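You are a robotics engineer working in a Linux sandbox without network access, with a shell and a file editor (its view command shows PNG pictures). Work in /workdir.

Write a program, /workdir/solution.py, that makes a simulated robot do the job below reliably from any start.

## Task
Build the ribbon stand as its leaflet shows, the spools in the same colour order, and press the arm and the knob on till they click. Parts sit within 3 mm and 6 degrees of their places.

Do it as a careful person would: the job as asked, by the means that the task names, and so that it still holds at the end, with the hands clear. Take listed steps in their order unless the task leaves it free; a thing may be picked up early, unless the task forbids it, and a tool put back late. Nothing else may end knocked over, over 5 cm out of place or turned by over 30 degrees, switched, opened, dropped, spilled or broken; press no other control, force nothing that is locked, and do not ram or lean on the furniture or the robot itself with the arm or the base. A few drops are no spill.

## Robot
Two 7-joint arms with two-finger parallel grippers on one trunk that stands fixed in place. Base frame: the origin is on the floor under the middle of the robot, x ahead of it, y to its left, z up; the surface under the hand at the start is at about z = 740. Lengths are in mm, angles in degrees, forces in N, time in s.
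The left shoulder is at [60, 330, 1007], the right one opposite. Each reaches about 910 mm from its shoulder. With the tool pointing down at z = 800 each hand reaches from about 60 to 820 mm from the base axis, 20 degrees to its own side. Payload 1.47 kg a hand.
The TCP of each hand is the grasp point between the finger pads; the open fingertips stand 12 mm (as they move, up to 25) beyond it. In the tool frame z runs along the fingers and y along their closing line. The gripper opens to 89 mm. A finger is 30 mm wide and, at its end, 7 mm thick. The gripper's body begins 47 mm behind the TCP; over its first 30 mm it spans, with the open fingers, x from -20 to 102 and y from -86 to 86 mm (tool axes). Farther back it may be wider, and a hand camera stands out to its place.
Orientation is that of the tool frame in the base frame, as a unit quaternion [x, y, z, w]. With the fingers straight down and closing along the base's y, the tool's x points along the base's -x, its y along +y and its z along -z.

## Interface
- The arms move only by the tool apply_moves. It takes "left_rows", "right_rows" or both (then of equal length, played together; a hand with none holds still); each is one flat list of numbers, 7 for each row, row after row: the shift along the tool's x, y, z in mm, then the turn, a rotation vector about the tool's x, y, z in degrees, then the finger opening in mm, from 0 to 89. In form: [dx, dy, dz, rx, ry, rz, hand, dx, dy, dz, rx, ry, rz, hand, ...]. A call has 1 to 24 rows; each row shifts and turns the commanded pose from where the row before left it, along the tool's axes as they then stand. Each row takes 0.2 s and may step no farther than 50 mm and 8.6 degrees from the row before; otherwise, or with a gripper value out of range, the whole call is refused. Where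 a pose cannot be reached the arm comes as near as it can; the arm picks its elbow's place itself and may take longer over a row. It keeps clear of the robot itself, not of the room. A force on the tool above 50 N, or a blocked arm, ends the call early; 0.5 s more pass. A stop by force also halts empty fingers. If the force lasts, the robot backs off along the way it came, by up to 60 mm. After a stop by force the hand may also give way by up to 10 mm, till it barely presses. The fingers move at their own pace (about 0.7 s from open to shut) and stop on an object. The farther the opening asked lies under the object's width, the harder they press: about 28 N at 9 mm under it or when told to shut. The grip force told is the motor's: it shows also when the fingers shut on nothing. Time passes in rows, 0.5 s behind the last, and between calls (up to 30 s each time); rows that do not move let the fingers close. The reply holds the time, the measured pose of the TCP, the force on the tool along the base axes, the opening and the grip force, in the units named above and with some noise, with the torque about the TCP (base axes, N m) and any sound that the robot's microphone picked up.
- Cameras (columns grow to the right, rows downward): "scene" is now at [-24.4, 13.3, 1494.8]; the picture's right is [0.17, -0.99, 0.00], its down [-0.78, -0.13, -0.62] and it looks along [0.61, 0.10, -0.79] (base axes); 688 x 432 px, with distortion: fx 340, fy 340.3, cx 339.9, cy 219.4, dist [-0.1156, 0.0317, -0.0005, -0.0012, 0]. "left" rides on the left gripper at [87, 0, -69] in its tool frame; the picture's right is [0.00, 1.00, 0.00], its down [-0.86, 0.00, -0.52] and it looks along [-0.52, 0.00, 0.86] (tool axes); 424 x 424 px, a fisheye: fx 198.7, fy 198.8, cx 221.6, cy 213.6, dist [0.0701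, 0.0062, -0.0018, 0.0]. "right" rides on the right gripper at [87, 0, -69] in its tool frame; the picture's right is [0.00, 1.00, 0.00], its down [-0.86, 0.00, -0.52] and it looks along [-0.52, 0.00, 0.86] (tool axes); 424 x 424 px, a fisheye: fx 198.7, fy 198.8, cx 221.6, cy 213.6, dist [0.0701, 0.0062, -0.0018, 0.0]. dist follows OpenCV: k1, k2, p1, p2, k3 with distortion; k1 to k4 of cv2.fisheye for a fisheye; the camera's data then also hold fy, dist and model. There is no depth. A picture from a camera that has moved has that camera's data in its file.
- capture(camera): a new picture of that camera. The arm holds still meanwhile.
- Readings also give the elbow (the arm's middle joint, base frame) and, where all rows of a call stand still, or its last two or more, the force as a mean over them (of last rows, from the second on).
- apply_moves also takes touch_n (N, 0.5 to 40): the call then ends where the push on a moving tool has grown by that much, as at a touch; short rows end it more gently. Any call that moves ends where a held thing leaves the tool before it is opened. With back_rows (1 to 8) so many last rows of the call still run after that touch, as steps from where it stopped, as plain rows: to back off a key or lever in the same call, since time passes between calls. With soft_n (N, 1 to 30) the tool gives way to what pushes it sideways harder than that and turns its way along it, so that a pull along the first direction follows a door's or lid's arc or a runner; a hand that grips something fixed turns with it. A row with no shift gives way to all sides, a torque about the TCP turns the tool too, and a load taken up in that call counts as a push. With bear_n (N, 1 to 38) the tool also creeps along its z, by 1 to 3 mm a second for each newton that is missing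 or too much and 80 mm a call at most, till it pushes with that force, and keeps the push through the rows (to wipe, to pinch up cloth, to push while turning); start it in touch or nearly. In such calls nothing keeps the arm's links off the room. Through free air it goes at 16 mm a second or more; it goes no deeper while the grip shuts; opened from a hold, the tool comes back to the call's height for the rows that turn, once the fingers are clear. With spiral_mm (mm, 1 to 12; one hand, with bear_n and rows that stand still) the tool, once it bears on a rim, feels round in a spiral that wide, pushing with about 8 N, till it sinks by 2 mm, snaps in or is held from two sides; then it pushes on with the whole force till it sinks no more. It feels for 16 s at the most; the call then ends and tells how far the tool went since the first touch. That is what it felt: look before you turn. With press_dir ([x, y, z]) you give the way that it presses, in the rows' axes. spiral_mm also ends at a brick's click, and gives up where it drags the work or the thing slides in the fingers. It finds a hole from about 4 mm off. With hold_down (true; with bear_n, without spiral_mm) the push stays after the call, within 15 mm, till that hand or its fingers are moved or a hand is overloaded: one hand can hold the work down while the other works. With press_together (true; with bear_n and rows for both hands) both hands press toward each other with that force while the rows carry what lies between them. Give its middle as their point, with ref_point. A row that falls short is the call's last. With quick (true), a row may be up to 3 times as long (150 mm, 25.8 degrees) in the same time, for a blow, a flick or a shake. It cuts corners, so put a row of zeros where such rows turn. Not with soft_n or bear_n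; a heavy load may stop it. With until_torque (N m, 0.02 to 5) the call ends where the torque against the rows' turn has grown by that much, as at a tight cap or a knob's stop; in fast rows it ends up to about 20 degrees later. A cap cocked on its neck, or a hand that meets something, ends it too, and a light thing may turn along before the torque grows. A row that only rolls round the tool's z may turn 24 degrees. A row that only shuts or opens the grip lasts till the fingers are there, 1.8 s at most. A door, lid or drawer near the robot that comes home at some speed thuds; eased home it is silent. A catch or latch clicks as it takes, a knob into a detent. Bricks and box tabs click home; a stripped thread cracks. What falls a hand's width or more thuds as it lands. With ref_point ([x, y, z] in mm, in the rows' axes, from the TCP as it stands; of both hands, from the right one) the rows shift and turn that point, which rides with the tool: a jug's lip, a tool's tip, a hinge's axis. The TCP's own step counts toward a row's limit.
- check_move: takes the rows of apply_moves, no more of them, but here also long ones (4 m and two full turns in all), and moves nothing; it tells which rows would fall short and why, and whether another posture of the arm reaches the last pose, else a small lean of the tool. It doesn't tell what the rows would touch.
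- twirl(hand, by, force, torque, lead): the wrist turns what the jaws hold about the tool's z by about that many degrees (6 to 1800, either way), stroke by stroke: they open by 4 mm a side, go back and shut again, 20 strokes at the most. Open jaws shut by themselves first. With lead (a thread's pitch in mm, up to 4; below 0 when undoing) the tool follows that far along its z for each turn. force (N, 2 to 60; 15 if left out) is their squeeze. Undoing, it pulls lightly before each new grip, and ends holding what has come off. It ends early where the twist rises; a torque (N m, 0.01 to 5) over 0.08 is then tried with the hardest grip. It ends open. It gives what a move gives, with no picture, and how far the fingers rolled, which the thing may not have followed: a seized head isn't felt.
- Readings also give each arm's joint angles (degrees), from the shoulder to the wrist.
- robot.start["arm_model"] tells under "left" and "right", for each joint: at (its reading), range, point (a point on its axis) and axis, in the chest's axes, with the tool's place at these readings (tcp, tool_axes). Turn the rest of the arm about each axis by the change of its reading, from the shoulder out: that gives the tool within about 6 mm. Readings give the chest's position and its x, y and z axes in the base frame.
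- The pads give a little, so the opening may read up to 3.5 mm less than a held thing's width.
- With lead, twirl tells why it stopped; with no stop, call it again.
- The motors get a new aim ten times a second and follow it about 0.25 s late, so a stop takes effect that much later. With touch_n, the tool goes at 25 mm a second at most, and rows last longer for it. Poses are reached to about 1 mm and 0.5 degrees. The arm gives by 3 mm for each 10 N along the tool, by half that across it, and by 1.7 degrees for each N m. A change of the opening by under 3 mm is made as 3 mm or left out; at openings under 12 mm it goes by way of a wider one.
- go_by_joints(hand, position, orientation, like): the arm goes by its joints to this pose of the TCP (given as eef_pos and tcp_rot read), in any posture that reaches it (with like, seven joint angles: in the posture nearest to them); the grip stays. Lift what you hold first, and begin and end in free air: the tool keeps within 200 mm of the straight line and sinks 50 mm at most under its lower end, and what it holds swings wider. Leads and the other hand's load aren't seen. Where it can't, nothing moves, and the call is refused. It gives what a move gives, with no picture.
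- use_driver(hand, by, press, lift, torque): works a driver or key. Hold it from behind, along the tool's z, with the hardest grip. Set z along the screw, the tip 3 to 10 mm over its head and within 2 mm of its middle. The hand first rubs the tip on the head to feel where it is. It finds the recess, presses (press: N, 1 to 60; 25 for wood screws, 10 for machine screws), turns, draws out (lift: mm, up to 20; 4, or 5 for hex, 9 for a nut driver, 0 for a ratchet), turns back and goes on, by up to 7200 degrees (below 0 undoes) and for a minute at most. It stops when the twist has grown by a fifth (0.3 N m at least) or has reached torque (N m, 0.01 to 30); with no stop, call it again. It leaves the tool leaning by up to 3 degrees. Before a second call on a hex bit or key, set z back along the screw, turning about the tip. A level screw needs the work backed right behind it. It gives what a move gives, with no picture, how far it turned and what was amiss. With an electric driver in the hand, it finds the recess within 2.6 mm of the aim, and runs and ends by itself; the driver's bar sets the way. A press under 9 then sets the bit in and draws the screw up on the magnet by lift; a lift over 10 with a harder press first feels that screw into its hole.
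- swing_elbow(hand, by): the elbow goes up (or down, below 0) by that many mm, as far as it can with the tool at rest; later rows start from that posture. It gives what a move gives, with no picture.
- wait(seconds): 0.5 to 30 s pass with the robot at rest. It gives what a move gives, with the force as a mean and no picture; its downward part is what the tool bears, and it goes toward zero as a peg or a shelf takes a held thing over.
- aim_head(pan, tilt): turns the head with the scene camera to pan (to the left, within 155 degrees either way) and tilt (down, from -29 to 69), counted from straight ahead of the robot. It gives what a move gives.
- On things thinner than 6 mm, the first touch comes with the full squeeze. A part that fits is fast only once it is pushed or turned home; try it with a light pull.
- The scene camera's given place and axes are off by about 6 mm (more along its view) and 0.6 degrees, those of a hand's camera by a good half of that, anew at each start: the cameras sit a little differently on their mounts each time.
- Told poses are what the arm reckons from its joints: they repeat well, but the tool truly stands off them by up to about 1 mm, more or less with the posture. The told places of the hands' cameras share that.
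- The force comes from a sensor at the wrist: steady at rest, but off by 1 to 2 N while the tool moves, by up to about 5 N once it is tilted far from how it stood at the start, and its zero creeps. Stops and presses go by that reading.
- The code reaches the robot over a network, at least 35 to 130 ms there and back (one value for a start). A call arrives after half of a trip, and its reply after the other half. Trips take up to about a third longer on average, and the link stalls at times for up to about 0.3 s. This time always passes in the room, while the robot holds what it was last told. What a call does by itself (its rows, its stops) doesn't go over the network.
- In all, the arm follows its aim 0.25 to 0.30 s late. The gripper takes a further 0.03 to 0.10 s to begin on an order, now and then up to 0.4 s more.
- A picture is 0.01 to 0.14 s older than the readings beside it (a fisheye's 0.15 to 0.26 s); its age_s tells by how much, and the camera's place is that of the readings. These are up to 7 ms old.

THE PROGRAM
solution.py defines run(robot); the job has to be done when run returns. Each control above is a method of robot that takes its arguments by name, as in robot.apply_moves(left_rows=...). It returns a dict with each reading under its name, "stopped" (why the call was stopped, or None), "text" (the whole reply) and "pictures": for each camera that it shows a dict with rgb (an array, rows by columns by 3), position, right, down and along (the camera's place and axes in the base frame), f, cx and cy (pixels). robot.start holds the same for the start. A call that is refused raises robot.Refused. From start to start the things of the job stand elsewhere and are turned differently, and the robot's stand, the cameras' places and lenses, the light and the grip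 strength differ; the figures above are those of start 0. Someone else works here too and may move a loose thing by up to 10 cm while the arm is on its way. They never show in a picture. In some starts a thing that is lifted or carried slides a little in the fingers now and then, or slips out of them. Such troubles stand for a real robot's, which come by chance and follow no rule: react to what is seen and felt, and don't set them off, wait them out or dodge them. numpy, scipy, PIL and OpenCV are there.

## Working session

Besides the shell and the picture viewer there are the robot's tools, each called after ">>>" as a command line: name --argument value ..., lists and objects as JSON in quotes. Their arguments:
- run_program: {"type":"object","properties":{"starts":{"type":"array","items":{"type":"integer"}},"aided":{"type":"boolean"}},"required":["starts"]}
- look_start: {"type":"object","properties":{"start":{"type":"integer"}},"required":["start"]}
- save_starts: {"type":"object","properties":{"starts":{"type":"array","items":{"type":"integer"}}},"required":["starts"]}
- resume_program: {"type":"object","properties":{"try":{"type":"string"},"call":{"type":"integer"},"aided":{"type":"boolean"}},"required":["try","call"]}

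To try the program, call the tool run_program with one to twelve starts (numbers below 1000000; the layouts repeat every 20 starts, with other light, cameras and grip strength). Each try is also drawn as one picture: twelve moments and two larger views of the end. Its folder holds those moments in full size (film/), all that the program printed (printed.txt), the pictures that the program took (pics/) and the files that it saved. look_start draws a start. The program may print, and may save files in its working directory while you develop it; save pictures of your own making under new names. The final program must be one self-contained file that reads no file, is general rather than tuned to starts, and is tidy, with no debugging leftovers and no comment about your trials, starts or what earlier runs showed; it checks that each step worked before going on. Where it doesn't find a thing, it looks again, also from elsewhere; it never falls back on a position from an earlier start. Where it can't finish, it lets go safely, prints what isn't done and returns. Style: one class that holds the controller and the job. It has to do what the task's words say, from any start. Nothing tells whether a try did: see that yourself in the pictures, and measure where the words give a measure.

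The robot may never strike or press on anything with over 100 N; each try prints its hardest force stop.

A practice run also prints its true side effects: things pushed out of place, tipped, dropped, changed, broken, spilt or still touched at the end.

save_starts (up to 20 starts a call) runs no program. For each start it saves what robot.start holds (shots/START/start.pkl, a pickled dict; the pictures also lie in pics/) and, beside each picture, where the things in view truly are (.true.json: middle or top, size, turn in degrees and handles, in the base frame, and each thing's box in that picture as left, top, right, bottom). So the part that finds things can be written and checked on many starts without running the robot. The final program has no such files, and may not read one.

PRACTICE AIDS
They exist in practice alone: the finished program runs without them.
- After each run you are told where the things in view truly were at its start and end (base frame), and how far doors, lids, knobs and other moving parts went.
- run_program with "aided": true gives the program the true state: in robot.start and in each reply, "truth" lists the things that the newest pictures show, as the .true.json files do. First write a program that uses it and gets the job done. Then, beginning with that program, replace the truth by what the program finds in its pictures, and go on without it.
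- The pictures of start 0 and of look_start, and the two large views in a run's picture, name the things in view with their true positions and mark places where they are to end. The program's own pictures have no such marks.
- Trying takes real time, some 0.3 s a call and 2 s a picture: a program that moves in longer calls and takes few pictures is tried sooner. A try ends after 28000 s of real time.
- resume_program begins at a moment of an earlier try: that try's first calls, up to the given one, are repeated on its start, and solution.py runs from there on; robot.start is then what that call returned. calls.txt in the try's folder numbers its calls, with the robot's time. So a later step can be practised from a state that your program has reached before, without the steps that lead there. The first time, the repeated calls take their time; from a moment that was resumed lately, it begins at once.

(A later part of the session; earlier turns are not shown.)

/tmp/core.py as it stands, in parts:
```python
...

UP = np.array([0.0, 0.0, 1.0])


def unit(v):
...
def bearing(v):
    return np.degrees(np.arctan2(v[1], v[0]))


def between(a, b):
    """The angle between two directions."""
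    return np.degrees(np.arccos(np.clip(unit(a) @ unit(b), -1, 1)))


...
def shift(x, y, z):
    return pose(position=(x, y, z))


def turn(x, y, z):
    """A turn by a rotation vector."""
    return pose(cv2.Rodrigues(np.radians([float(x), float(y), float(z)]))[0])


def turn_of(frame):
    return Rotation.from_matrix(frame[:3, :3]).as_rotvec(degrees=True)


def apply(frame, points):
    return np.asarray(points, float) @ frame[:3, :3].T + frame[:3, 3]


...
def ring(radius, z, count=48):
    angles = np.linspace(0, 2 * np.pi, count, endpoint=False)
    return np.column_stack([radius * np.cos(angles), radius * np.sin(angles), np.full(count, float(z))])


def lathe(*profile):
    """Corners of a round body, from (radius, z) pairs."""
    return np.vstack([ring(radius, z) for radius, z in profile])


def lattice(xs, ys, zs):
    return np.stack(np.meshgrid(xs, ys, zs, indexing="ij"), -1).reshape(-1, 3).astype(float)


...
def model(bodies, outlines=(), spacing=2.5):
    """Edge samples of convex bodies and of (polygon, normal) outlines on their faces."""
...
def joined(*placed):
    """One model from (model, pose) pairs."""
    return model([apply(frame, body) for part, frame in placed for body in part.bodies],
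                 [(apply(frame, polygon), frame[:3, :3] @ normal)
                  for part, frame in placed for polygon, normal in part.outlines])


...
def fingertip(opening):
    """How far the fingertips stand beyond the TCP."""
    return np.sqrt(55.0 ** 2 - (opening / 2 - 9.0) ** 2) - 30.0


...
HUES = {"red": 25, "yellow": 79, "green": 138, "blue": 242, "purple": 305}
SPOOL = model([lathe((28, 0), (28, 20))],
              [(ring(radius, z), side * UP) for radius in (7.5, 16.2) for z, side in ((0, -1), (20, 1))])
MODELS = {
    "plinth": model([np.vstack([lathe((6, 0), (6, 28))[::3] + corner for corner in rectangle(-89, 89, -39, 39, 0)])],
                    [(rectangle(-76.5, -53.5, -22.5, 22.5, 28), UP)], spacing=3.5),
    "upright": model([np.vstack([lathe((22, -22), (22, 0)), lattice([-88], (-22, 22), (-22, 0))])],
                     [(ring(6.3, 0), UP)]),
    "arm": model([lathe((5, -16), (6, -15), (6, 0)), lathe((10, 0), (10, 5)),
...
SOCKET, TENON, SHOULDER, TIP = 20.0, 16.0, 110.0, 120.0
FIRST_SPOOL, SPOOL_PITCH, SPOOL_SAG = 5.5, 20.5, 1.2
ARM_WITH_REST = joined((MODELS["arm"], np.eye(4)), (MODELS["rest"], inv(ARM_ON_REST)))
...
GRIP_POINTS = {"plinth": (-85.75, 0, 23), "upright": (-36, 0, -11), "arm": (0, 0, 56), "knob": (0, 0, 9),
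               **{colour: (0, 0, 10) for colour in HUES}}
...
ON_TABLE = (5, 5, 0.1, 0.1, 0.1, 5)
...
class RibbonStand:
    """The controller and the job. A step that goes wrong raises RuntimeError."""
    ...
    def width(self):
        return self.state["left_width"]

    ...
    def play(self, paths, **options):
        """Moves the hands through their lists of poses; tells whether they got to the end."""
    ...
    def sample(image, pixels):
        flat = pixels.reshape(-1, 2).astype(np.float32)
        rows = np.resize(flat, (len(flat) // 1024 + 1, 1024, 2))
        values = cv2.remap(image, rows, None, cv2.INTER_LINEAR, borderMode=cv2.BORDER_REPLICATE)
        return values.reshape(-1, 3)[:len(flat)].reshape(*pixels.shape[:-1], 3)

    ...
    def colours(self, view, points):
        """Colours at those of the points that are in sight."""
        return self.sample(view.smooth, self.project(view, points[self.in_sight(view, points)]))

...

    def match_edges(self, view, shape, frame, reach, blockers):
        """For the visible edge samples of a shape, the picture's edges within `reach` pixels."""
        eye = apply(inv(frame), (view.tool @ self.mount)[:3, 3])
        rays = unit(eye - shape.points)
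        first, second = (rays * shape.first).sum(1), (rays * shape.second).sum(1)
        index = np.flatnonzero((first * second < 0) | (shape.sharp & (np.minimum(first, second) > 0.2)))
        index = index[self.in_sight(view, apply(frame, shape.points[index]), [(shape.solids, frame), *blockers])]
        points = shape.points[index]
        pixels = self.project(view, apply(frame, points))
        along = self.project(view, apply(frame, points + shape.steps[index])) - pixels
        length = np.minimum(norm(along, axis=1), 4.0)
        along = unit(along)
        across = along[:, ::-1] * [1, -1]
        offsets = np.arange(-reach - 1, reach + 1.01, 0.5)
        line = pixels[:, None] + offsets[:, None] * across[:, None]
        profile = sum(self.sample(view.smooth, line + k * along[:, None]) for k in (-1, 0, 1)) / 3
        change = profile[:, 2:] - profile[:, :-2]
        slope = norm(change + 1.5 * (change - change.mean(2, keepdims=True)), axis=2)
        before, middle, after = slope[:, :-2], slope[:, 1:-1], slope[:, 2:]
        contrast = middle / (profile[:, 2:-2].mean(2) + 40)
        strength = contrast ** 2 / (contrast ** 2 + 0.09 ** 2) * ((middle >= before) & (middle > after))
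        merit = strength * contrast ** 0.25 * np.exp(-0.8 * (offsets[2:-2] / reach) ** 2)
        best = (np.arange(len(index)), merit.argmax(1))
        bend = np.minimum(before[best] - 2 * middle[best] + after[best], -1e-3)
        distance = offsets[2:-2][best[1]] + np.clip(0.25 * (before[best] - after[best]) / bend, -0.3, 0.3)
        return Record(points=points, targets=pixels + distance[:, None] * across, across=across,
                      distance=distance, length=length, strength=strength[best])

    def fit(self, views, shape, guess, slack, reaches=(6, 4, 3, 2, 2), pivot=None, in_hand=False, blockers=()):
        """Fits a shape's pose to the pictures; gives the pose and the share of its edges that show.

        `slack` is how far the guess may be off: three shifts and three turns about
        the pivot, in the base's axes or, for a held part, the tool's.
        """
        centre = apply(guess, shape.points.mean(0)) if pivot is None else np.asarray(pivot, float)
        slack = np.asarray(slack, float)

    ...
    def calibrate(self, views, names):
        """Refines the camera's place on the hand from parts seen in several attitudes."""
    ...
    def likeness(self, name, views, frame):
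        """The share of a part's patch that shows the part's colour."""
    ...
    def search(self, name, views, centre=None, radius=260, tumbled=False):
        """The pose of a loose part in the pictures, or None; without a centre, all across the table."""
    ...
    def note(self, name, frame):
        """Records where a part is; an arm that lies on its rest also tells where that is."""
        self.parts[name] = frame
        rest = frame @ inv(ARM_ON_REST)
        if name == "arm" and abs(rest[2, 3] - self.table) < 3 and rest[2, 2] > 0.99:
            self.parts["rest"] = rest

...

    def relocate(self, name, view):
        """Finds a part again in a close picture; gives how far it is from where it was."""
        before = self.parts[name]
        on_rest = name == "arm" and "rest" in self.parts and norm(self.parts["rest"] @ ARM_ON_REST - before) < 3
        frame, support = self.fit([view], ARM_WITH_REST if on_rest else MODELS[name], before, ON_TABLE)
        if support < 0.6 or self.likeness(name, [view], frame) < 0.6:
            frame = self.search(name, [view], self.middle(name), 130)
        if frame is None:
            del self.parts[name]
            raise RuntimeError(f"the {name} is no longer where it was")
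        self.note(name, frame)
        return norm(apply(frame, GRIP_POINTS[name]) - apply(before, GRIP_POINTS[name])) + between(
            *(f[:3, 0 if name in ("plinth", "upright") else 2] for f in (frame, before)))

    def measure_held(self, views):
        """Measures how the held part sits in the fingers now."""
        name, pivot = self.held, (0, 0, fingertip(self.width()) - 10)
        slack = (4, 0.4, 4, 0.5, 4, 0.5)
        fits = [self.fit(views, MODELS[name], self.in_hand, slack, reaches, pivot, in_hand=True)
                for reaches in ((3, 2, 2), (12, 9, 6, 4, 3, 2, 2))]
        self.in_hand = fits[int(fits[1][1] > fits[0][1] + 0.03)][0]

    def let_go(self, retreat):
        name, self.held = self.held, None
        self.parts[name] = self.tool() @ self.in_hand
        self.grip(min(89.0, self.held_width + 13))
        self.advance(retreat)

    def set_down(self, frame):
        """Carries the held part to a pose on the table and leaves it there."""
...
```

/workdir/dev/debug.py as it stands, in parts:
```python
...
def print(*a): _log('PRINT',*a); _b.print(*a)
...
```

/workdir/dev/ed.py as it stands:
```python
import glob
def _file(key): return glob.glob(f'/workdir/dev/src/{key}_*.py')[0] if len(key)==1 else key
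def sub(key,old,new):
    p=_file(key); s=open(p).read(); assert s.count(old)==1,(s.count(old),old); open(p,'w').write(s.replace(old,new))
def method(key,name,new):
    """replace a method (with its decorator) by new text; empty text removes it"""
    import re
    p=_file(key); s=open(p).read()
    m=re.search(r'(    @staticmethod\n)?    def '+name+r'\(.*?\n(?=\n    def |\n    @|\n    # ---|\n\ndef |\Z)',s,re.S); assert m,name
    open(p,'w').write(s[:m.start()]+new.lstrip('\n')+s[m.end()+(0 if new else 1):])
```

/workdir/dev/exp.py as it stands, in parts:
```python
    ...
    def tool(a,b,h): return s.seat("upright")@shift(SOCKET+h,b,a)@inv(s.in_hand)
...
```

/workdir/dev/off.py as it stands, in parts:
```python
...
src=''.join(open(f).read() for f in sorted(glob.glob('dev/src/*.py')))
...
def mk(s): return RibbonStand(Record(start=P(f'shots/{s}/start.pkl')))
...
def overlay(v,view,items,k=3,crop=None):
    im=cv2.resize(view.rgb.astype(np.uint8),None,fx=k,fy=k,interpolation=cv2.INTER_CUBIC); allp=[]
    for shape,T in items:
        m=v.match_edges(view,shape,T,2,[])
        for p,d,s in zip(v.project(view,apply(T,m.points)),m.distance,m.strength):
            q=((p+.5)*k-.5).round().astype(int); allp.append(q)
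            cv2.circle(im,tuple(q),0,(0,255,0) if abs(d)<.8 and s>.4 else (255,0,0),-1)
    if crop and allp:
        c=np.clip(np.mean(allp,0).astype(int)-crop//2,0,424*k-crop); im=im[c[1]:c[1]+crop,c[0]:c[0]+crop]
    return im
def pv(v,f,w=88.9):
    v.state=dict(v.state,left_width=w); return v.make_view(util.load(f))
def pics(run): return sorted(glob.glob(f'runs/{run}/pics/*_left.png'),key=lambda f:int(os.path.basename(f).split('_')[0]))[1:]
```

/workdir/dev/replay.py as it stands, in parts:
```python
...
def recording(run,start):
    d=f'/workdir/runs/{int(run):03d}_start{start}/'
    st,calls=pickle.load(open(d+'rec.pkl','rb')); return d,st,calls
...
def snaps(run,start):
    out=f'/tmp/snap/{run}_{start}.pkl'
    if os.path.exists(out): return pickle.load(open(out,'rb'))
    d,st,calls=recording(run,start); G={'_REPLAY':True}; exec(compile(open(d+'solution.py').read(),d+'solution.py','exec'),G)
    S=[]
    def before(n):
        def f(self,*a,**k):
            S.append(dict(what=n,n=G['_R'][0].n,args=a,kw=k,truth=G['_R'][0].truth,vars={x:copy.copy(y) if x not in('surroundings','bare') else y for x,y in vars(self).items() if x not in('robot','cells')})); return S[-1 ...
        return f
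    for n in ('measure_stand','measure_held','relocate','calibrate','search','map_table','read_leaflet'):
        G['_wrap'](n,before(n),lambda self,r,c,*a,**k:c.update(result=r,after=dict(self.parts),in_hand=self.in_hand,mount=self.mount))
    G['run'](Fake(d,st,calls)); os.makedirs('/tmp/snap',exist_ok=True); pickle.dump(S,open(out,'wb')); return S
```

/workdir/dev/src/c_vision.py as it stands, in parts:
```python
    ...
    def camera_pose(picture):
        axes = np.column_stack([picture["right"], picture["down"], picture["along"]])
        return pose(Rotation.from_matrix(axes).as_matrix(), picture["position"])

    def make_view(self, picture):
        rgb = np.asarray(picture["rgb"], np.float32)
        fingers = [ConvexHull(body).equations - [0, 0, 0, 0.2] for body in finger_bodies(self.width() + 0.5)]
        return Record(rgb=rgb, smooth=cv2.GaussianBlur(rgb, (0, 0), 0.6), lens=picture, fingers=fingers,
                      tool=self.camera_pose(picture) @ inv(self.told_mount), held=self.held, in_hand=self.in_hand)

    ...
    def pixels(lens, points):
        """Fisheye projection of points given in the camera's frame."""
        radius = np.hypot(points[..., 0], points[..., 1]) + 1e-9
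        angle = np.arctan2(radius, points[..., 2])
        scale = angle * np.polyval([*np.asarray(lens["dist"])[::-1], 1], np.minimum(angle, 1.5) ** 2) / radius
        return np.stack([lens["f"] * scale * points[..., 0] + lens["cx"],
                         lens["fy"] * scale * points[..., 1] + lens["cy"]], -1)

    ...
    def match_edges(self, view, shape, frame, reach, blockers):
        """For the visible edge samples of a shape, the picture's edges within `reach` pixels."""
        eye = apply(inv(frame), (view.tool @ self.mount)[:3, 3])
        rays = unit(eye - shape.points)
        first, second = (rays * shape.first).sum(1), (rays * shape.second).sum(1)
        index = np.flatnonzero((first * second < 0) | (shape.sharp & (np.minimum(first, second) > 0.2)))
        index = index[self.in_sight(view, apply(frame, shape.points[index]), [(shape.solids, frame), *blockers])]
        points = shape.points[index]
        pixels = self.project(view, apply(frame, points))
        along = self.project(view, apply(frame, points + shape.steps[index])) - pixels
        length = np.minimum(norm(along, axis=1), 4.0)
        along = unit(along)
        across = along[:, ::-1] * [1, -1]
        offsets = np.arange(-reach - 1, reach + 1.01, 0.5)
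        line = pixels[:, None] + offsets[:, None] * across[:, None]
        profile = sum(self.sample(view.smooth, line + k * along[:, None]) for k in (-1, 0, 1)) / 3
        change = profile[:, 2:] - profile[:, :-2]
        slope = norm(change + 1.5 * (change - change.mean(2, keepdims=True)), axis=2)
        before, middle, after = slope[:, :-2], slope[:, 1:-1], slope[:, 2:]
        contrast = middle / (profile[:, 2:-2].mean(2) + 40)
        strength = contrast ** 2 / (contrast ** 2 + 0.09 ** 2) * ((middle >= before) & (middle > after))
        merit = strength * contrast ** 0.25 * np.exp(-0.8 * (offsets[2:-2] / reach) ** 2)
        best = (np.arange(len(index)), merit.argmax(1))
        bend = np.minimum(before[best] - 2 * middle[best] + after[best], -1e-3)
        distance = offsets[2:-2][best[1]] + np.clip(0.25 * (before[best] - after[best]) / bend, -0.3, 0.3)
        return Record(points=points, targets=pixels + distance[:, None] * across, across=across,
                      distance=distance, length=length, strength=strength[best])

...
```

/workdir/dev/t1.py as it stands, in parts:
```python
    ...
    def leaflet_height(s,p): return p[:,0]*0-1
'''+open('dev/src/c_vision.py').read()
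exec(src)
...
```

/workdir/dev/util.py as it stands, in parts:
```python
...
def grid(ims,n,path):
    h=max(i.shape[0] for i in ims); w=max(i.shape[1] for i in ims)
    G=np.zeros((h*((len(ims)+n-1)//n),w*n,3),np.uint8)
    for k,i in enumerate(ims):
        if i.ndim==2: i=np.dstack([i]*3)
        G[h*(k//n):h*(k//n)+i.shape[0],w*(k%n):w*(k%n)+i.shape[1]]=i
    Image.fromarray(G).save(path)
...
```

```bash
cd /workdir
cat > /tmp/e.py <<'E'
exec(open('dev/off.py').read())
from replay import snaps
from PIL import Image
ims=[]
for st in (12,0):
  S=snaps(16,st)
  s=[x for x in S if x['what']=='measure_held' and x['vars']['held']=='knob'][0]
  view=s['args'][0][-1]; v=mk(st); vars(v).update(s['vars'])
  ims.append(overlay(v,view,[(MODELS['knob'],view.tool@v.in_hand)],5,400))
  if st==12: ims.append(overlay(v,view,[(MODELS['knob'],view.tool@s['in_hand'])],5,400))
  s=[x for x in S if x['what']=='relocate' and x['args'][0]=='knob'][0]
  view=s['args'][1]; ims.append(overlay(v,view,[(MODELS['knob'],s['after']['knob'])],5,400))
  if st==0:
    s=[x for x in S if x['what']=='measure_stand'][-1]
    view=s['args'][0][0]; ims.append(overlay(v,view,[(MODELS['knob'],s['after']['knob'])],5,400))
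util.grid(ims,3,'v/a.png')
E
python3 /tmp/e.py
```

```text
(no output)
```

View /workdir/v/a.png

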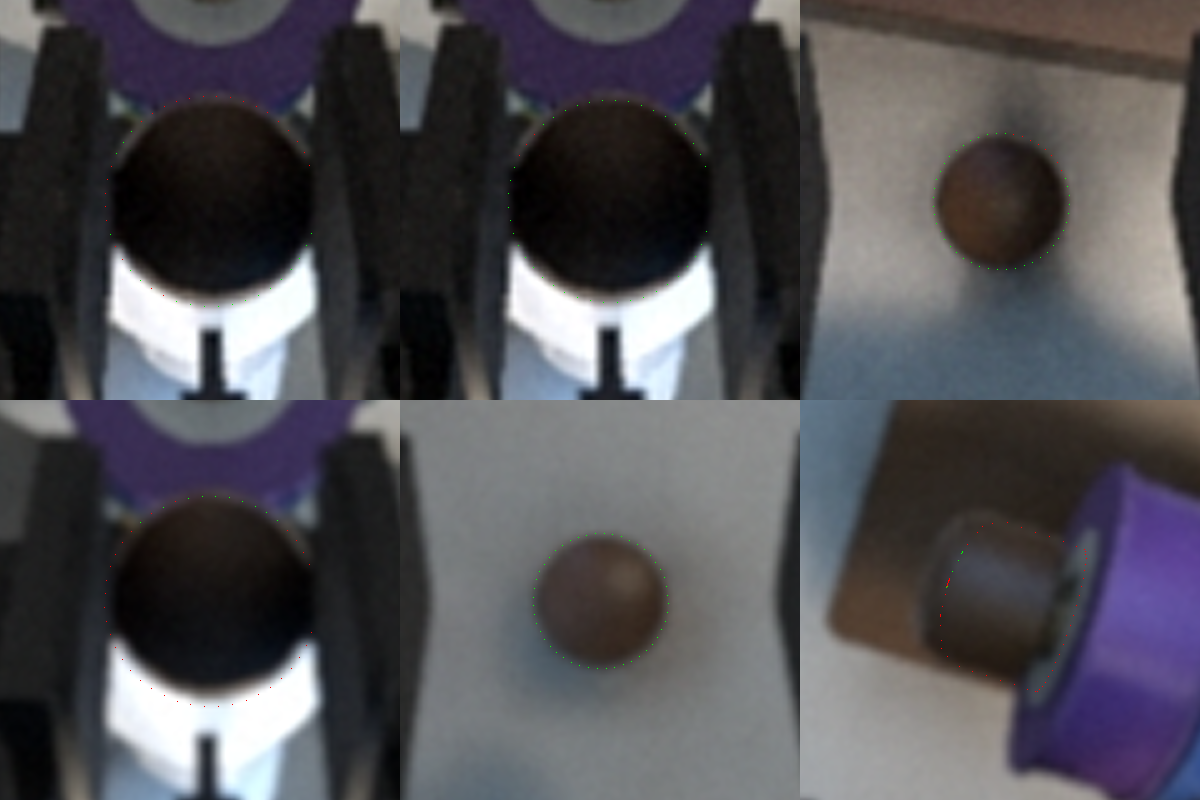

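```bash
cd /workdir && cat > /tmp/e.py <<'E'
exec(open('dev/off.py').read())
from replay import snaps
import inspect,textwrap
code=textwrap.dedent(src[src.index('    def match_edges'):src.index('    def fit(')])
def variant(G):
    c=code.replace('self.sample(view.smooth,','self.sample(view.lin,').replace('contrast = middle / (profile[:, 2:-2].mean(2) + 40)',
      f'level = 255*(profile[:, 2:-2].mean(2)/255+1e-4)**(1/{G})\n    contrast = middle / ({G}*((level+10)/255)**({G}-1)) / (level + 40)')
    d={}; exec(c,globals(),d); RibbonStand.match_edges=d['match_edges']
def lin(view,G): view.lin=cv2.GaussianBlur(255*(view.rgb/255)**G,(0,0),0.6); return view
for G in (1,1.6,2.2,2.8):
  variant(G); print('G',G)
  for st in (12,0,11):
    S=snaps(16,st); v=mk(st)
    s=[x for x in S if x['what']=='calibrate'][0]; vars(v).update(s['vars']); v.parts=dict(v.parts)
    v.calibrate([lin(w,G) for w in s['args'][0]],s['args'][1]); M=v.mount
    out=[(inv(v.told_mount)@M)[:3,3].round(2),turn_of(inv(v.told_mount)@M).round(2)]
    res={}
    for s in S:
        if s['what']=='relocate':
            vars(v).update(s['vars']); v.mount=M; n,view=s['args']; lin(view,G)
            f,sup=v.fit([view],MODELS[n],s['after'][n],(5,5,10,.1,.1,2),(3,2,2)); res.setdefault('T'+('spool' if n in HUES else n),[]).append((f[2,3]-s['after'][n][2,3],sup))
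        if s['what']=='measure_held':
            vars(v).update(s['vars']); v.mount=M; n=v.held; view=lin(s['args'][0][-1],G); h=v.in_hand; v.measure_held([view])
            res.setdefault('H'+('spool' if n in HUES else n),[]).append(((inv(h)@v.in_hand)[2,3],0))
    print(st,*out,*[f'{k} {np.mean(x,0)[0]:.1f}/{np.mean(x,0)[1]:.2f}' for k,x in res.items()])
E
python3 /tmp/e.py
```

```text
G 1
12 [-0.42  1.08  2.83] [-0.25  0.24  0.25] Tplinth -0.3/0.84 Tupright -0.9/0.82 Hupright -0.7/0.00 Tarm -0.4/0.75 Harm 0.4/0.00 Tspool 0.1/0.88 Hspool -0.1/0.00 Tknob -7.3/0.87 Hknob -2.7/0.00
0 [-1.95  2.62  1.67] [0.03 0.29 0.44] Tplinth -0.5/0.80 Tupright -0.9/0.75 Hupright -0.2/0.00 Tarm -0.6/0.66 Harm 0.6/0.00 Tspool 0.2/0.84 Hspool -0.2/0.00 Tknob -5.8/0.82 Hknob -6.3/0.00
11 [ 2.85  1.93 -0.8 ] [-0.32  0.1   0.08] Tplinth -0.2/0.83 Tupright -1.2/0.80 Hupright 0.1/0.00
G 1.6
12 [-0.73  1.22  3.08] [-0.24  0.26  0.27] Tplinth -0.2/0.82 Tupright -1.3/0.80 Hupright -0.4/0.00 Tarm -0.4/0.73 Harm -0.3/0.00 Tspool 0.1/0.85 Hspool -0.3/0.00 Tknob -4.7/0.84 Hknob -1.4/0.00
0 [-1.92  2.64  2.22] [0.05 0.27 0.45] Tplinth -0.5/0.78 Tupright -1.1/0.73 Hupright -0.7/0.00 Tarm -0.6/0.60 Harm -0.2/0.00 Tspool 0.2/0.82 Hspool -0.6/0.00 Tknob -3.7/0.80 Hknob -4.9/0.00
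11 [ 2.93  1.99 -0.47] [-0.31  0.08  0.09] Tplinth -0.1/0.82 Tupright -1.1/0.78 Hupright -0.1/0.00
G 2.2
12 [-0.87  1.18  3.3 ] [-0.25  0.26  0.28] Tplinth -0.2/0.79 Tupright -1.7/0.77 Hupright -0.1/0.00 Tarm -0.4/0.68 Harm -0.8/0.00 Tspool 0.3/0.79 Hspool -0.2/0.00 Tknob -2.6/0.79 Hknob -0.7/0.00
0 [-1.87  2.71  2.61] [0.07 0.26 0.45] Tplinth -0.4/0.76 Tupright -1.3/0.70 Hupright -1.2/0.00 Tarm -0.5/0.55 Harm -0.6/0.00 Tspool 0.6/0.76 Hspool -0.7/0.00 Tknob -1.6/0.76 Hknob -3.0/0.00
11 [ 3.01  2.1  -0.15] [-0.28  0.06  0.1 ] Tplinth -0.1/0.79 Tupright -0.9/0.75 Hupright -0.3/0.00
G 2.8
12 [-0.86  1.18  3.45] [-0.24  0.25  0.27] Tplinth -0.1/0.76 Tupright -2.0/0.74 Hupright 0.1/0.00 Tarm -0.4/0.64 Harm -0.9/0.00 Tspool 0.3/0.73 Hspool -0.1/0.00 Tknob -0.7/0.74 Hknob -0.4/0.00
0 [-1.82  2.76  2.95] [0.09 0.25 0.44] Tplinth -0.4/0.73 Tupright -1.3/0.66 Hupright -1.5/0.00 Tarm -0.4/0.51 Harm -1.0/0.00 Tspool 1.0/0.68 Hspool -0.6/0.00 Tknob 0.4/0.71 Hknob -2.3/0.00
11 [3.06 2.23 0.14] [-0.25  0.05  0.09] Tplinth -0.0/0.77 Tupright -0.7/0.71 Hupright -0.5/0.00
```

```bash
cd /workdir && cat > /tmp/p.py <<'E'
import sys; sys.path.insert(0,'dev')
from ed import *
sub('c','''        return Record(rgb=rgb, smooth=cv2.GaussianBlur(rgb, (0, 0), 0.6), lens=picture, fingers=fingers,
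                      tool=self.camera_pose(picture) @ inv(self.told_mount), held=self.held, in_hand=self.in_hand)''',
'''        smooth, light = (cv2.GaussianBlur(image, (0, 0), 0.6) for image in (rgb, rgb ** GAMMA))
        return Record(rgb=rgb, smooth=smooth, light=light, lens=picture, fingers=fingers, held=self.held,
                      in_hand=self.in_hand, tool=self.camera_pose(picture) @ inv(self.told_mount))''')
s=open('dev/src/c_vision.py').read()
a=s.index('        offsets = np.arange(-reach - 1'); b=s.index('        return Record(points=points, targets')
s=s[:a]+'''        offsets = np.arange(-reach - 2, reach + 2.01, 0.5)
        line = pixels[:, None] + offsets[:, None] * across[:, None]
        light = sum(self.sample(view.light, line + k * along[:, None]) for k in (-1, 0, 1)) / 3
        shade = light ** (1 / GAMMA)
        slope, true_slope = (norm(change + 1.5 * (change - change.mean(2, keepdims=True)), axis=2)
                             for change in (2 * np.gradient(profile, axis=1) for profile in (shade, light)))
        peak = (slope >= np.roll(slope, 1, 1)) & (slope > np.roll(slope, -1, 1)) & (np.abs(offsets) <= reach)
        contrast = slope / (shade.mean(2) + 40)
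        strength = peak * contrast ** 2 / (contrast ** 2 + 0.085 ** 2)
        rows = np.arange(len(index))
        best = (strength * contrast ** 0.25 * np.exp(-0.8 * (offsets / reach) ** 2)).argmax(1)
        top = best + np.argmax([true_slope[rows, best + k] for k in range(-2, 3)], 0) - 2
        before, middle, after = (true_slope[rows, top + k] for k in (-1, 0, 1))
        bend = np.minimum(before - 2 * middle + after, -1e-3)
        distance = offsets[top] + np.clip(0.25 * (before - after) / bend, -0.3, 0.3)
'''+s[b:].replace('strength=strength[best])','strength=strength[rows, best])')
open('dev/src/c_vision.py','w').write(s)
sub('a','UP = np.array([0.0, 0.0, 1.0])\n','UP = np.array([0.0, 0.0, 1.0])\nGAMMA = 2.2\n')
E
python3 /tmp/p.py; cat >> dev/off.py <<'E'
def SN(run,st):
    from replay import snaps
    S=snaps(run,st)
    for s in S:
        s['views']=[w for a in s['args'] for w in (a if isinstance(a,list) else [a]) if hasattr(w,'rgb')]
        for w in s['views']:
            if not hasattr(w,'light'): w.light=cv2.GaussianBlur(w.rgb**GAMMA,(0,0),0.6)
    return S
def use(v,s,M=None):
    vars(v).update(s['vars']); v.parts=dict(v.parts)
    if M is not None: v.mount=M
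def recal(v,S):
    s=[x for x in S if x['what']=='calibrate'][-1]; use(v,s); v.calibrate(*s['args']); return v.mount
E
cat > /tmp/e.py <<'E'
exec(open('dev/off.py').read())
D=[]
for st in (12,0,11,2):
    S=SN(16,st); v=mk(st); M=recal(v,S); D.append((v,S,M))
def score(name,shape,slack=ON_TABLE):
    out=[]
    for v,S,M in D:
        s=[x for x in S if x['what']=='map_table'][-1]; use(v,s,M)
        for n in ([name] if name!='spool' else ['red','blue']):
            close=[x['views'][0] for x in S if x['what']=='relocate' and x['args'][0]==n][:1]
            out.append(v.fit(s['views'][-3:]+close,shape,v.parts[n],slack,(3,2,2))[1])
    return round(float(np.mean(out)),3)
print('label',[(r,score('spool',model([lathe((28,0),(28,20))],[(ring(r,20),UP)]))) for r in (15.4,15.7,16,16.3,16.6)])
print('bore',[(r,score('spool',model([lathe((28,0),(28,20))],[(ring(r,20),UP)]))) for r in (6.5,7,7.5,8,8.5)])
print('outer',[(r,score('spool',model([lathe((r,0),(r,20))],[(ring(16,20),UP)]))) for r in (27.4,27.7,28,28.3)])
print('knob',[(h,score('knob',model([lathe((13,0),(13,h),(11,h+.53*(20-h)),(6,h+.89*(20-h)),(1,20))]))) for h in (10,12,13,14,15,17)])
def rest(L=50,W=20,t=4,X=42,a=4,Y=10,b=3,H=21,off=-58,z=20):
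    m=model([lattice((-L,L),(-W,W),(0,t))]+[lattice((x-a,x+a),(y-b,y+b),(t,H)) for x in (-X,X) for y in (-Y,Y)])
    return m
base=dict(L=50,W=20,t=4,X=42,a=4,Y=10,b=3,H=21)
for k,vals in dict(W=(18,19,20,21),t=(3,4,5,6,8),X=(38,40,42,44),a=(3,4,5,6),Y=(8,9,10,11,12),b=(2,3,4,5),H=(18,20,22,24)).items():
    r=[(x,score('rest',rest(**dict(base,**{k:x})))) for x in vals]; print(k,r); base[k]=max(r,key=lambda p:p[1])[0]
E
python3 /tmp/e.py
```

```text
the left hand met something on its way
CRASH KeyError()
done ['plinth'] calls 128 cpu 31
label [(15.4, 0.861), (15.7, 0.876), (16, 0.875), (16.3, 0.857), (16.6, 0.825)]
bore [(6.5, 0.816), (7, 0.841), (7.5, 0.86), (8, 0.857), (8.5, 0.829)]
outer [(27.4, 0.789), (27.7, 0.845), (28, 0.875), (28.3, 0.877)]
knob [(10, 0.781), (12, 0.84), (13, 0.86), (14, 0.875), (15, 0.882), (17, 0.848)]
W [(18, 0.473), (19, 0.51), (20, 0.539), (21, 0.547)]
t [(3, 0.556), (4, 0.547), (5, 0.539), (6, 0.527), (8, 0.494)]
X [(38, 0.559), (40, 0.562), (42, 0.556), (44, 0.554)]
a [(3, 0.57), (4, 0.562), (5, 0.554), (6, 0.541)]
Y [(8, 0.554), (9, 0.568), (10, 0.57), (11, 0.563), (12, 0.548)]
b [(2, 0.555), (3, 0.57), (4, 0.569), (5, 0.56)]
H [(18, 0.56), (20, 0.566), (22, 0.567), (24, 0.555)]
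```

```bash
cd /workdir && python3 - <<'E'
import sys; sys.path.insert(0,'dev')
from ed import *
sub('a','(7.5, 16.2)','(7.6, 15.9)')
exec(open('dev/off.py').read())
ims=[]
S=SN(16,12); v=mk(12); M=recal(v,S)
s=[x for x in S if x['what']=='relocate' and x['args'][0]=='arm'][0]; use(v,s,M)
ims.append(overlay(v,s['views'][0],[(ARM_WITH_REST,s['after']['arm'])],4,640))
from replay import recording
d,st,calls=recording(16,12); k=sum(c[0]=='capture' for c in calls[:s['n']])
w=pv(v,pics('016_start12')[k],30); ims.append(overlay(v,w,[(ARM_WITH_REST,s['after']['arm'])],3,640))
util.grid(ims,2,'v/a.png')
E
```

```text
(no output)
```

View /workdir/v/a.png

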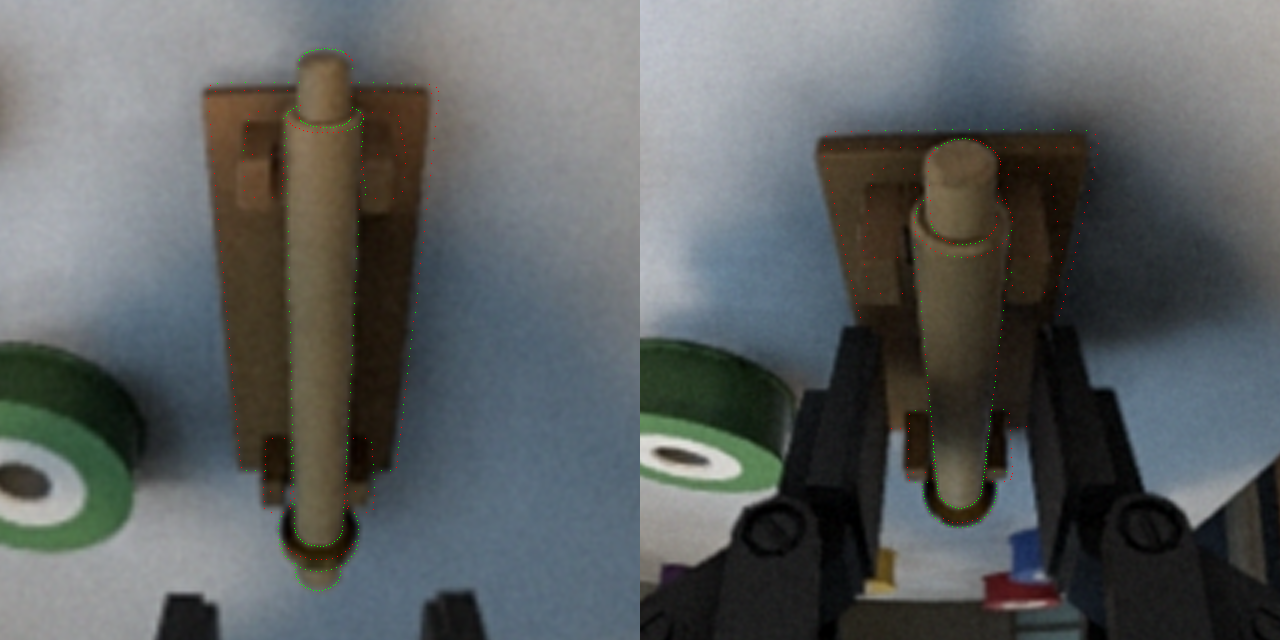

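```bash
cd /workdir && cat > /tmp/p.py <<'E'
import sys; sys.path.insert(0,'dev')
from ed import *
method('f','measure_stand','''
    def assembly(self, names):
        """One model of these parts as they now stand, in the frame of the first."""
        return joined(*[(MODELS[name], inv(self.parts[names[0]]) @ self.parts[name]) for name in names])

    def carry(self, names, frame):
        """Records that the first of these parts is at a pose and that the others went with it."""
        change = frame @ inv(self.parts[names[0]])
        self.parts.update({name: change @ self.parts[name] for name in names})

    def blockers(self, names):
        return [(MODELS[name].solids, self.parts[name]) for name in self.done if name not in names]

    def measure_stand(self, views):
        """Measures the plinth's place, and how what is built on it leans in the socket's play."""
        frame, _ = self.fit(views, self.assembly(self.done), self.parts["plinth"], ON_TABLE, (12, 8, 5, 3))
        self.carry(self.done, shift(*frame[:2, 3], self.table) @ turn(0, 0, bearing(frame[:3, 0])))
        frame, support = self.fit(views, MODELS["plinth"], self.parts["plinth"], (3, 3, 0.15, 0.01, 0.01, 2),
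                                  (5, 3, 2, 2), blockers=self.blockers(["plinth"]))
        self.carry(self.done, frame)
        if "upright" in self.done:
            shape, foot = self.assembly(self.done[1:]), shift(-78, 0, -11)
            seat = self.seat("upright") @ foot
            frame, support = max(
                (self.fit(views, shape, seat @ turn(0, -lean, 0) @ inv(foot), (1, 1, 0.4, 0.4, 0.4, 0.5),
                          (4, 3, 2, 2), seat[:3, 3], blockers=self.blockers(self.done[1:]))
                 for lean in ((2,) if len(self.done) > 3 else (0, 1, 2))), key=lambda result: result[1])
            self.carry(self.done[1:], frame)
        if support < 0.4:
            raise RuntimeError("the stand is not where it was")
''')
sub('a','5.5, 20.5, 1.2','5.5, 20.5, 1.0')
E
python3 /tmp/p.py; cat > dev/t8.py <<'E'
exec(open('dev/off.py').read())
TN={'plinth':'stand plinth','upright':'stand upright','arm':'stand arm','knob':'stand knob'}
def err(v,n,truth):
    c=[v.middle(n)-t['centre'] for t in truth if TN.get(n,'spool') in t['name']]
    return ','.join(f'{x:.1f}' for x in min(c,key=norm)@v.parts['plinth'][:3,:3]) if c else '-'
for a in sys.argv[1:]:
    run,st=map(int,a.split('_'))
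    S=SN(run,st); v=mk(st%20); M=recal(v,S)
    for s in S:
        if s['what']=='measure_stand' and len(s['vars']['done'])>1:
            use(v,s,M); t=time.time(); v.measure_stand(s['views'])
            print(s['n'],len(s['views']),f"lean {-np.degrees(np.arcsin(v.parts['upright'][2,2])):.1f}",*[n[:2]+' '+err(v,n,s['truth']) for n in dict.fromkeys(v.done[:3]+v.done[-1:])])
E
python3 dev/t8.py 16_12 16_0
```

```text
151 1 lean 0.5 pl 1.6,-0.7,0.0 up 1.1,0.3,-0.0
180 2 lean -0.0 pl 1.0,-0.3,-0.0 up 1.9,0.5,0.0
197 2 lean -0.0 pl 1.2,-0.3,0.0 up 1.2,0.4,0.0
238 1 lean 1.7 pl 1.5,-0.0,-0.0 up 0.8,0.4,-0.0 ar 0.9,0.6,0.0
269 2 lean 2.0 pl 0.8,0.4,-0.1 up 1.4,0.8,-0.1 ar 1.5,0.7,-0.3
302 1 lean 1.9 pl 0.8,-0.4,0.0 up 1.1,0.2,-0.1 ar 1.2,0.2,-0.2 re 1.3,-0.5,-0.2
335 2 lean 2.0 pl 0.3,0.4,-0.1 up 1.9,0.8,-0.3 ar 2.1,0.7,-0.6 re 2.3,0.1,-0.5
344 2 lean 2.0 pl 1.4,0.5,-0.1 up 2.1,0.9,-0.4 ar 2.3,0.6,-0.6 re 2.4,0.1,-0.5
353 2 lean 2.0 pl 0.7,-0.0,-0.2 up 2.4,0.8,-0.4 ar 2.6,0.3,-0.6 re 2.7,-0.1,-0.5
387 1 lean 1.8 pl 0.6,-0.8,-0.0 up 0.5,0.5,-0.3 ar 0.6,-0.2,-0.3 ye 0.8,-0.2,0.0
418 2 lean 2.1 pl 0.7,0.0,-0.2 up 2.2,1.2,-0.3 ar 2.5,0.4,-0.6 ye 2.7,0.4,-0.3
450 1 lean 1.8 pl 0.9,-0.7,-0.0 up 0.8,0.7,-0.3 ar 0.8,0.0,-0.3 gr 1.2,0.3,0.4
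481 2 lean 2.0 pl 0.6,-0.0,-0.1 up 2.1,0.8,-0.2 ar 1.3,-0.3,-0.5 gr 2.6,0.2,0.1
513 1 lean 1.5 pl 1.0,-0.5,-0.0 up 0.5,1.0,-0.4 ar -0.6,0.1,-0.1 bl 1.8,1.0,0.0
546 2 lean 2.0 pl 1.0,-0.1,-0.1 up 1.7,0.9,-0.3 ar 0.9,-0.1,-0.5 bl 3.3,0.8,-0.5
578 1 lean 1.5 pl 0.8,-0.5,-0.0 up 0.3,0.9,-0.5 ar -0.8,-0.1,-0.1 pu 1.9,-0.0,0.5
610 2 lean 1.8 pl 0.7,-0.1,-0.1 up 0.9,1.1,-0.5 ar -0.1,0.1,-0.5 pu 2.6,0.2,-0.2
635 2 lean 1.9 pl 0.8,-0.0,-0.1 up 0.1,1.1,-0.4 ar 0.1,0.2,-0.5 pu 2.8,0.2,-0.2
688 1 lean 1.4 pl 1.1,-0.3,-0.0 up -0.1,-0.1,-0.3 ar -0.5,0.2,0.1 kn -1.7,0.5,0.4
152 1 lean -0.2 pl -0.2,1.1,-0.0 up 0.2,1.2,-0.0
184 2 lean 1.0 pl 0.0,0.8,-0.0 up 1.8,0.8,-0.0
201 2 lean 1.0 pl 0.1,0.7,-0.0 up 2.0,0.8,0.0
252 1 lean 1.8 pl -0.1,-0.2,0.0 up 0.4,0.9,-0.0 ar 0.4,0.6,-0.0
283 2 lean 1.9 pl -0.1,-0.0,-0.1 up 1.3,0.6,-0.1 ar 1.4,0.3,-0.3
292 2 lean 1.9 pl -0.2,0.1,-0.1 up 1.4,0.1,-0.2 ar 1.3,0.5,-0.3
325 1 lean 1.9 pl -0.7,0.1,0.0 up 0.3,0.2,0.0 ar 0.2,0.7,-0.1 re -0.6,0.2,-0.1
357 2 lean 2.1 pl 0.0,0.0,-0.1 up 2.2,0.8,-0.4 ar 2.4,0.2,-0.8 re 1.6,-0.3,-0.6
390 1 lean 1.9 pl -0.2,-0.2,-0.0 up 0.5,0.8,-0.0 ar 0.6,0.4,-0.2 ye -0.1,0.2,0.2
422 2 lean 2.2 pl -0.2,-0.2,-0.1 up 1.7,0.6,-0.4 ar 1.0,0.0,-0.9 ye 1.3,-0.1,-0.4
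454 1 lean 1.8 pl 0.0,-0.5,0.0 up -0.0,0.8,-0.3 ar -0.9,0.2,-0.3 gr 0.4,0.7,0.4
482 2 lean 2.1 pl 0.1,-0.2,-0.1 up 1.4,0.7,-0.3 ar 0.6,-0.2,-0.6 gr 1.9,0.3,0.0
506 2 lean 2.0 pl 0.2,-0.1,-0.1 up 0.8,0.6,-0.3 ar 1.0,-0.0,-0.5 gr 1.3,0.2,0.1
538 1 lean 1.5 pl 0.2,-0.2,0.0 up -1.1,1.0,-0.3 ar -1.2,0.5,0.1 bl 0.4,0.2,0.2
610 2 lean 2.1 pl 0.4,0.4,-0.1 up 0.3,1.0,-0.4 ar 0.6,0.4,-0.7 bl 2.2,0.2,-0.9
626 2 lean 2.1 pl 0.3,0.4,-0.1 up 0.4,1.0,-0.3 ar 0.6,0.5,-0.7 bl 2.2,0.2,-0.8
653 2 lean 2.1 pl 0.6,0.5,-0.1 up 0.4,1.0,-0.4 ar 0.6,0.4,-0.7 bl 2.2,0.2,-0.8
676 2 lean 2.1 pl 0.4,0.7,-0.1 up 0.5,1.3,-0.4 ar 0.7,0.6,-0.8 bl 2.3,0.3,-0.9
703 2 lean 2.1 pl -0.4,0.5,-0.1 up 0.7,0.4,-0.4 ar 0.7,0.4,-0.8 bl 2.1,1.1,-0.9
735 1 lean 1.6 pl -0.4,0.1,-0.0 up -0.3,0.7,-0.3 ar -0.6,0.8,-0.0 pu -0.8,0.2,0.6
768 2 lean 2.2 pl -0.3,0.3,-0.1 up 1.2,0.4,-0.5 ar 1.2,0.6,-0.9 pu 0.9,0.2,-0.9
810 1 lean 1.5 pl 0.5,0.1,-0.0 up -0.3,1.3,-0.4 ar -0.4,0.6,-0.0 kn -1.6,0.9,0.2
```

```bash
cd /workdir && cat > /tmp/p.py <<'E'
import sys; sys.path.insert(0,'dev')
from ed import *
sub('f','(1, 1, 0.4, 0.4, 0.4, 0.5)','(0.15, 0.15, 0.3, 0.3, 0.3, 0.5)')
method('e','relocate','''
    def relocate(self, name, view):
        """Finds a part again in a close picture; gives how far it is from where it was."""
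        before = self.parts[name]
        frame, support = self.fit([view], MODELS[name], before, ON_TABLE, blockers=self.blockers([name]))
        if support < 0.55 or self.likeness(name, [view], frame) < 0.6:
            frame = self.search(name, [view], self.middle(name), 130)
        if frame is None:
            raise RuntimeError(f"the {name} is no longer where it was")
        self.note(name, frame)
        return norm(apply(frame, GRIP_POINTS[name]) - apply(before, GRIP_POINTS[name])) + between(
            *(f[:3, 0 if name in ("plinth", "upright") else 2] for f in (frame, before)))
''')
method('e','measure_held','''
    def measure_held(self, views):
        """Measures how the held part sits in the fingers now, in case it has slid."""
        def fit(change, slack, reaches):
            return self.fit(views, MODELS[self.held], shift(*pivot) @ change @ shift(*-pivot) @ self.in_hand,
                            (slack, 0.4, slack, 0.3, slack, 0.3), reaches, pivot, in_hand=True)

        pivot = UP * (fingertip(self.width()) - 10)
        same, support = fit(np.eye(4), 0.7, (3, 2, 2))
        slid, better = max((fit(shift(*way) @ turn(0, spin, 0), 5, (9, 6, 4, 3, 2, 2))
                            for way in [(0, 0, 0), *ring(9, 0, 6)[:, [0, 2, 1]]]
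                            for spin in ((-10, 0, 10) if self.held in ("upright", "arm") else [0])),
                           key=lambda result: result[1])
        self.in_hand = slid if better > support + 0.06 else same
''')
E
python3 /tmp/p.py; cat > dev/t9.py <<'E'
exec(open('dev/off.py').read())
rng=np.random.default_rng(0)
for a in sys.argv[1:]:
    run,st=map(int,a.split('_'))
    S=SN(run,st); v=mk(st%20); M=recal(v,S); seen=set()
    for s in S:
        if s['what']=='measure_held' and s['vars']['held'] not in seen|{'yellow','green','blue'}:
            use(v,s,M); seen.add(v.held); h=v.in_hand; t=time.time(); v.measure_held(s['views']); h1=v.in_hand; t=time.time()-t
            p={'upright':(-88,0,-11),'arm':(0,0,-16)}.get(v.held,(0,0,0))
            out=[]
            for k in range(4):
                c=UP*12; v.in_hand=shift(rng.uniform(-9,9),0,rng.uniform(-9,9))@shift(*c)@turn(0,rng.uniform(-8,8)*(k>1),0)@shift(*-c)@h1
                v.measure_held(s['views']); d=inv(h1)@v.in_hand; out.append(f'{(apply(d,p)-p)[[0,2]].round(1)}{turn_of(d)[1]:.1f}')
            d=inv(h)@h1
            print(v.held,f'{t:.1f}s',(apply(d,p)-p).round(1),turn_of(d).round(1),round(v.fit(s['views'],MODELS[v.held],h1,np.full(6,.01),(2,),in_hand=True)[1],2),*out)
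E
python3 dev/t9.py 16_12 16_0 16_11;python3 dev/t8.py 16_12 | head -8
```

```text
upright 0.3s [-0.  -0.4 -0.4] [-0.  -0.1  0. ] 0.77 [-0.  -0.2]-0.2 [ 0.  -0.2]-0.1 [ 0.  -0.1]-0.0 [-0.  -0.2]-0.1
arm 0.5s [-0.5 -0.3 -0.2] [0.1 0.2 0. ] 0.66 [ 0.2 -0.2]-0.7 [-0.  -1.9]-1.2 [-0.1 -2.6]-1.5 [-0.1 -3. ]-1.6
red 0.1s [-0.  -0.4  0. ] [-0. -0. -0.] 0.79 [-0.   0.7]0.0 [0.1 0. ]-0.5 [0.4 0.1]-1.5 [0.3 0.1]-1.0
purple 0.1s [-0.  -0.4  0. ] [-0.  0. -0.] 0.76 [-0. -0.]0.0 [ 0.  -0.7]-0.0 [0.5 1. ]-1.6 [-0.1  0. ]0.4
knob 0.1s [ 0.1 -0.1 -3.1] [-0.   0.1 -0. ] 0.85 [ 0.2 -0.7]-0.9 [-0.  -0.4]0.3 [ 0.2 -0.2]-1.0 [ 1.1 -0.1]-4.9
upright 0.3s [-0.5 -0.2 -5.4] [-0.  -2.8 -0. ] 0.77 [-0.2 -0. ]0.0 [-0.2 -0.1]0.1 [-0.2 -0. ]0.1 [-0.2 -0. ]0.1
arm 0.5s [-1.3  0.3 -0.2] [0.1 0.7 0. ] 0.57 [-0.2 -1.8]-1.2 [-0.7 -1.7]-0.5 [-0.2 -2.5]-1.5 [-0.5 -1.7]-0.6
red 0.1s [-0.4  0.2 -0.5] [-0. -0.  0.] 0.8 [ 0.1 -0.2]-0.4 [ 0.1 -0.1]-0.5 [ 0.6 -0.1]-2.1 [-0.3 -0.2]1.0
purple 0.1s [-0.4  0.  -0.3] [0.  0.1 0. ] 0.71 [-0.1 -0.2]0.2 [-0.1 -0.1]0.3 [ 0.1 -0.2]-0.5 [-1.9  0.7]6.6
knob 0.1s [-1.   0.2 -4.5] [ 0.  -0.1 -0. ] 0.8 [-0.2  0.4]1.0 [0.1 0.3]-0.4 [-1.2  0.1]5.0 [0.8 0.3]-3.7
upright 0.3s [-0.1 -0.  -0.4] [ 0.1 -0.1 -0. ] 0.79 [-0.4 -0.1]0.0 [-0.  0.]0.0 [-0.2 -0. ]0.1 [-0.1 -0. ]0.0
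151 1 lean -0.3 pl 1.6,-0.7,0.0 up 2.2,0.0,0.1
180 2 lean 1.0 pl 1.0,-0.3,-0.0 up 2.7,0.4,-0.0
197 2 lean 2.0 pl 1.2,-0.3,0.0 up 2.7,0.2,-0.0
238 1 lean 1.1 pl 1.5,-0.0,-0.0 up 1.3,0.1,-0.0 ar 1.0,0.3,0.8
269 2 lean 2.0 pl 0.8,0.4,-0.1 up 1.3,0.5,-0.1 ar 1.5,0.6,-0.3
302 1 lean 1.3 pl 0.8,-0.4,0.0 up 1.6,-0.1,-0.1 ar 1.4,0.0,0.5 re 1.6,-0.7,0.1
335 2 lean 2.0 pl 0.3,0.4,-0.1 up 1.9,0.8,-0.3 ar 2.0,0.7,-0.5 re 2.2,0.1,-0.4
344 2 lean 2.1 pl 1.4,0.5,-0.1 up 1.9,0.8,-0.3 ar 2.1,0.6,-0.6 re 2.3,0.1,-0.5
```

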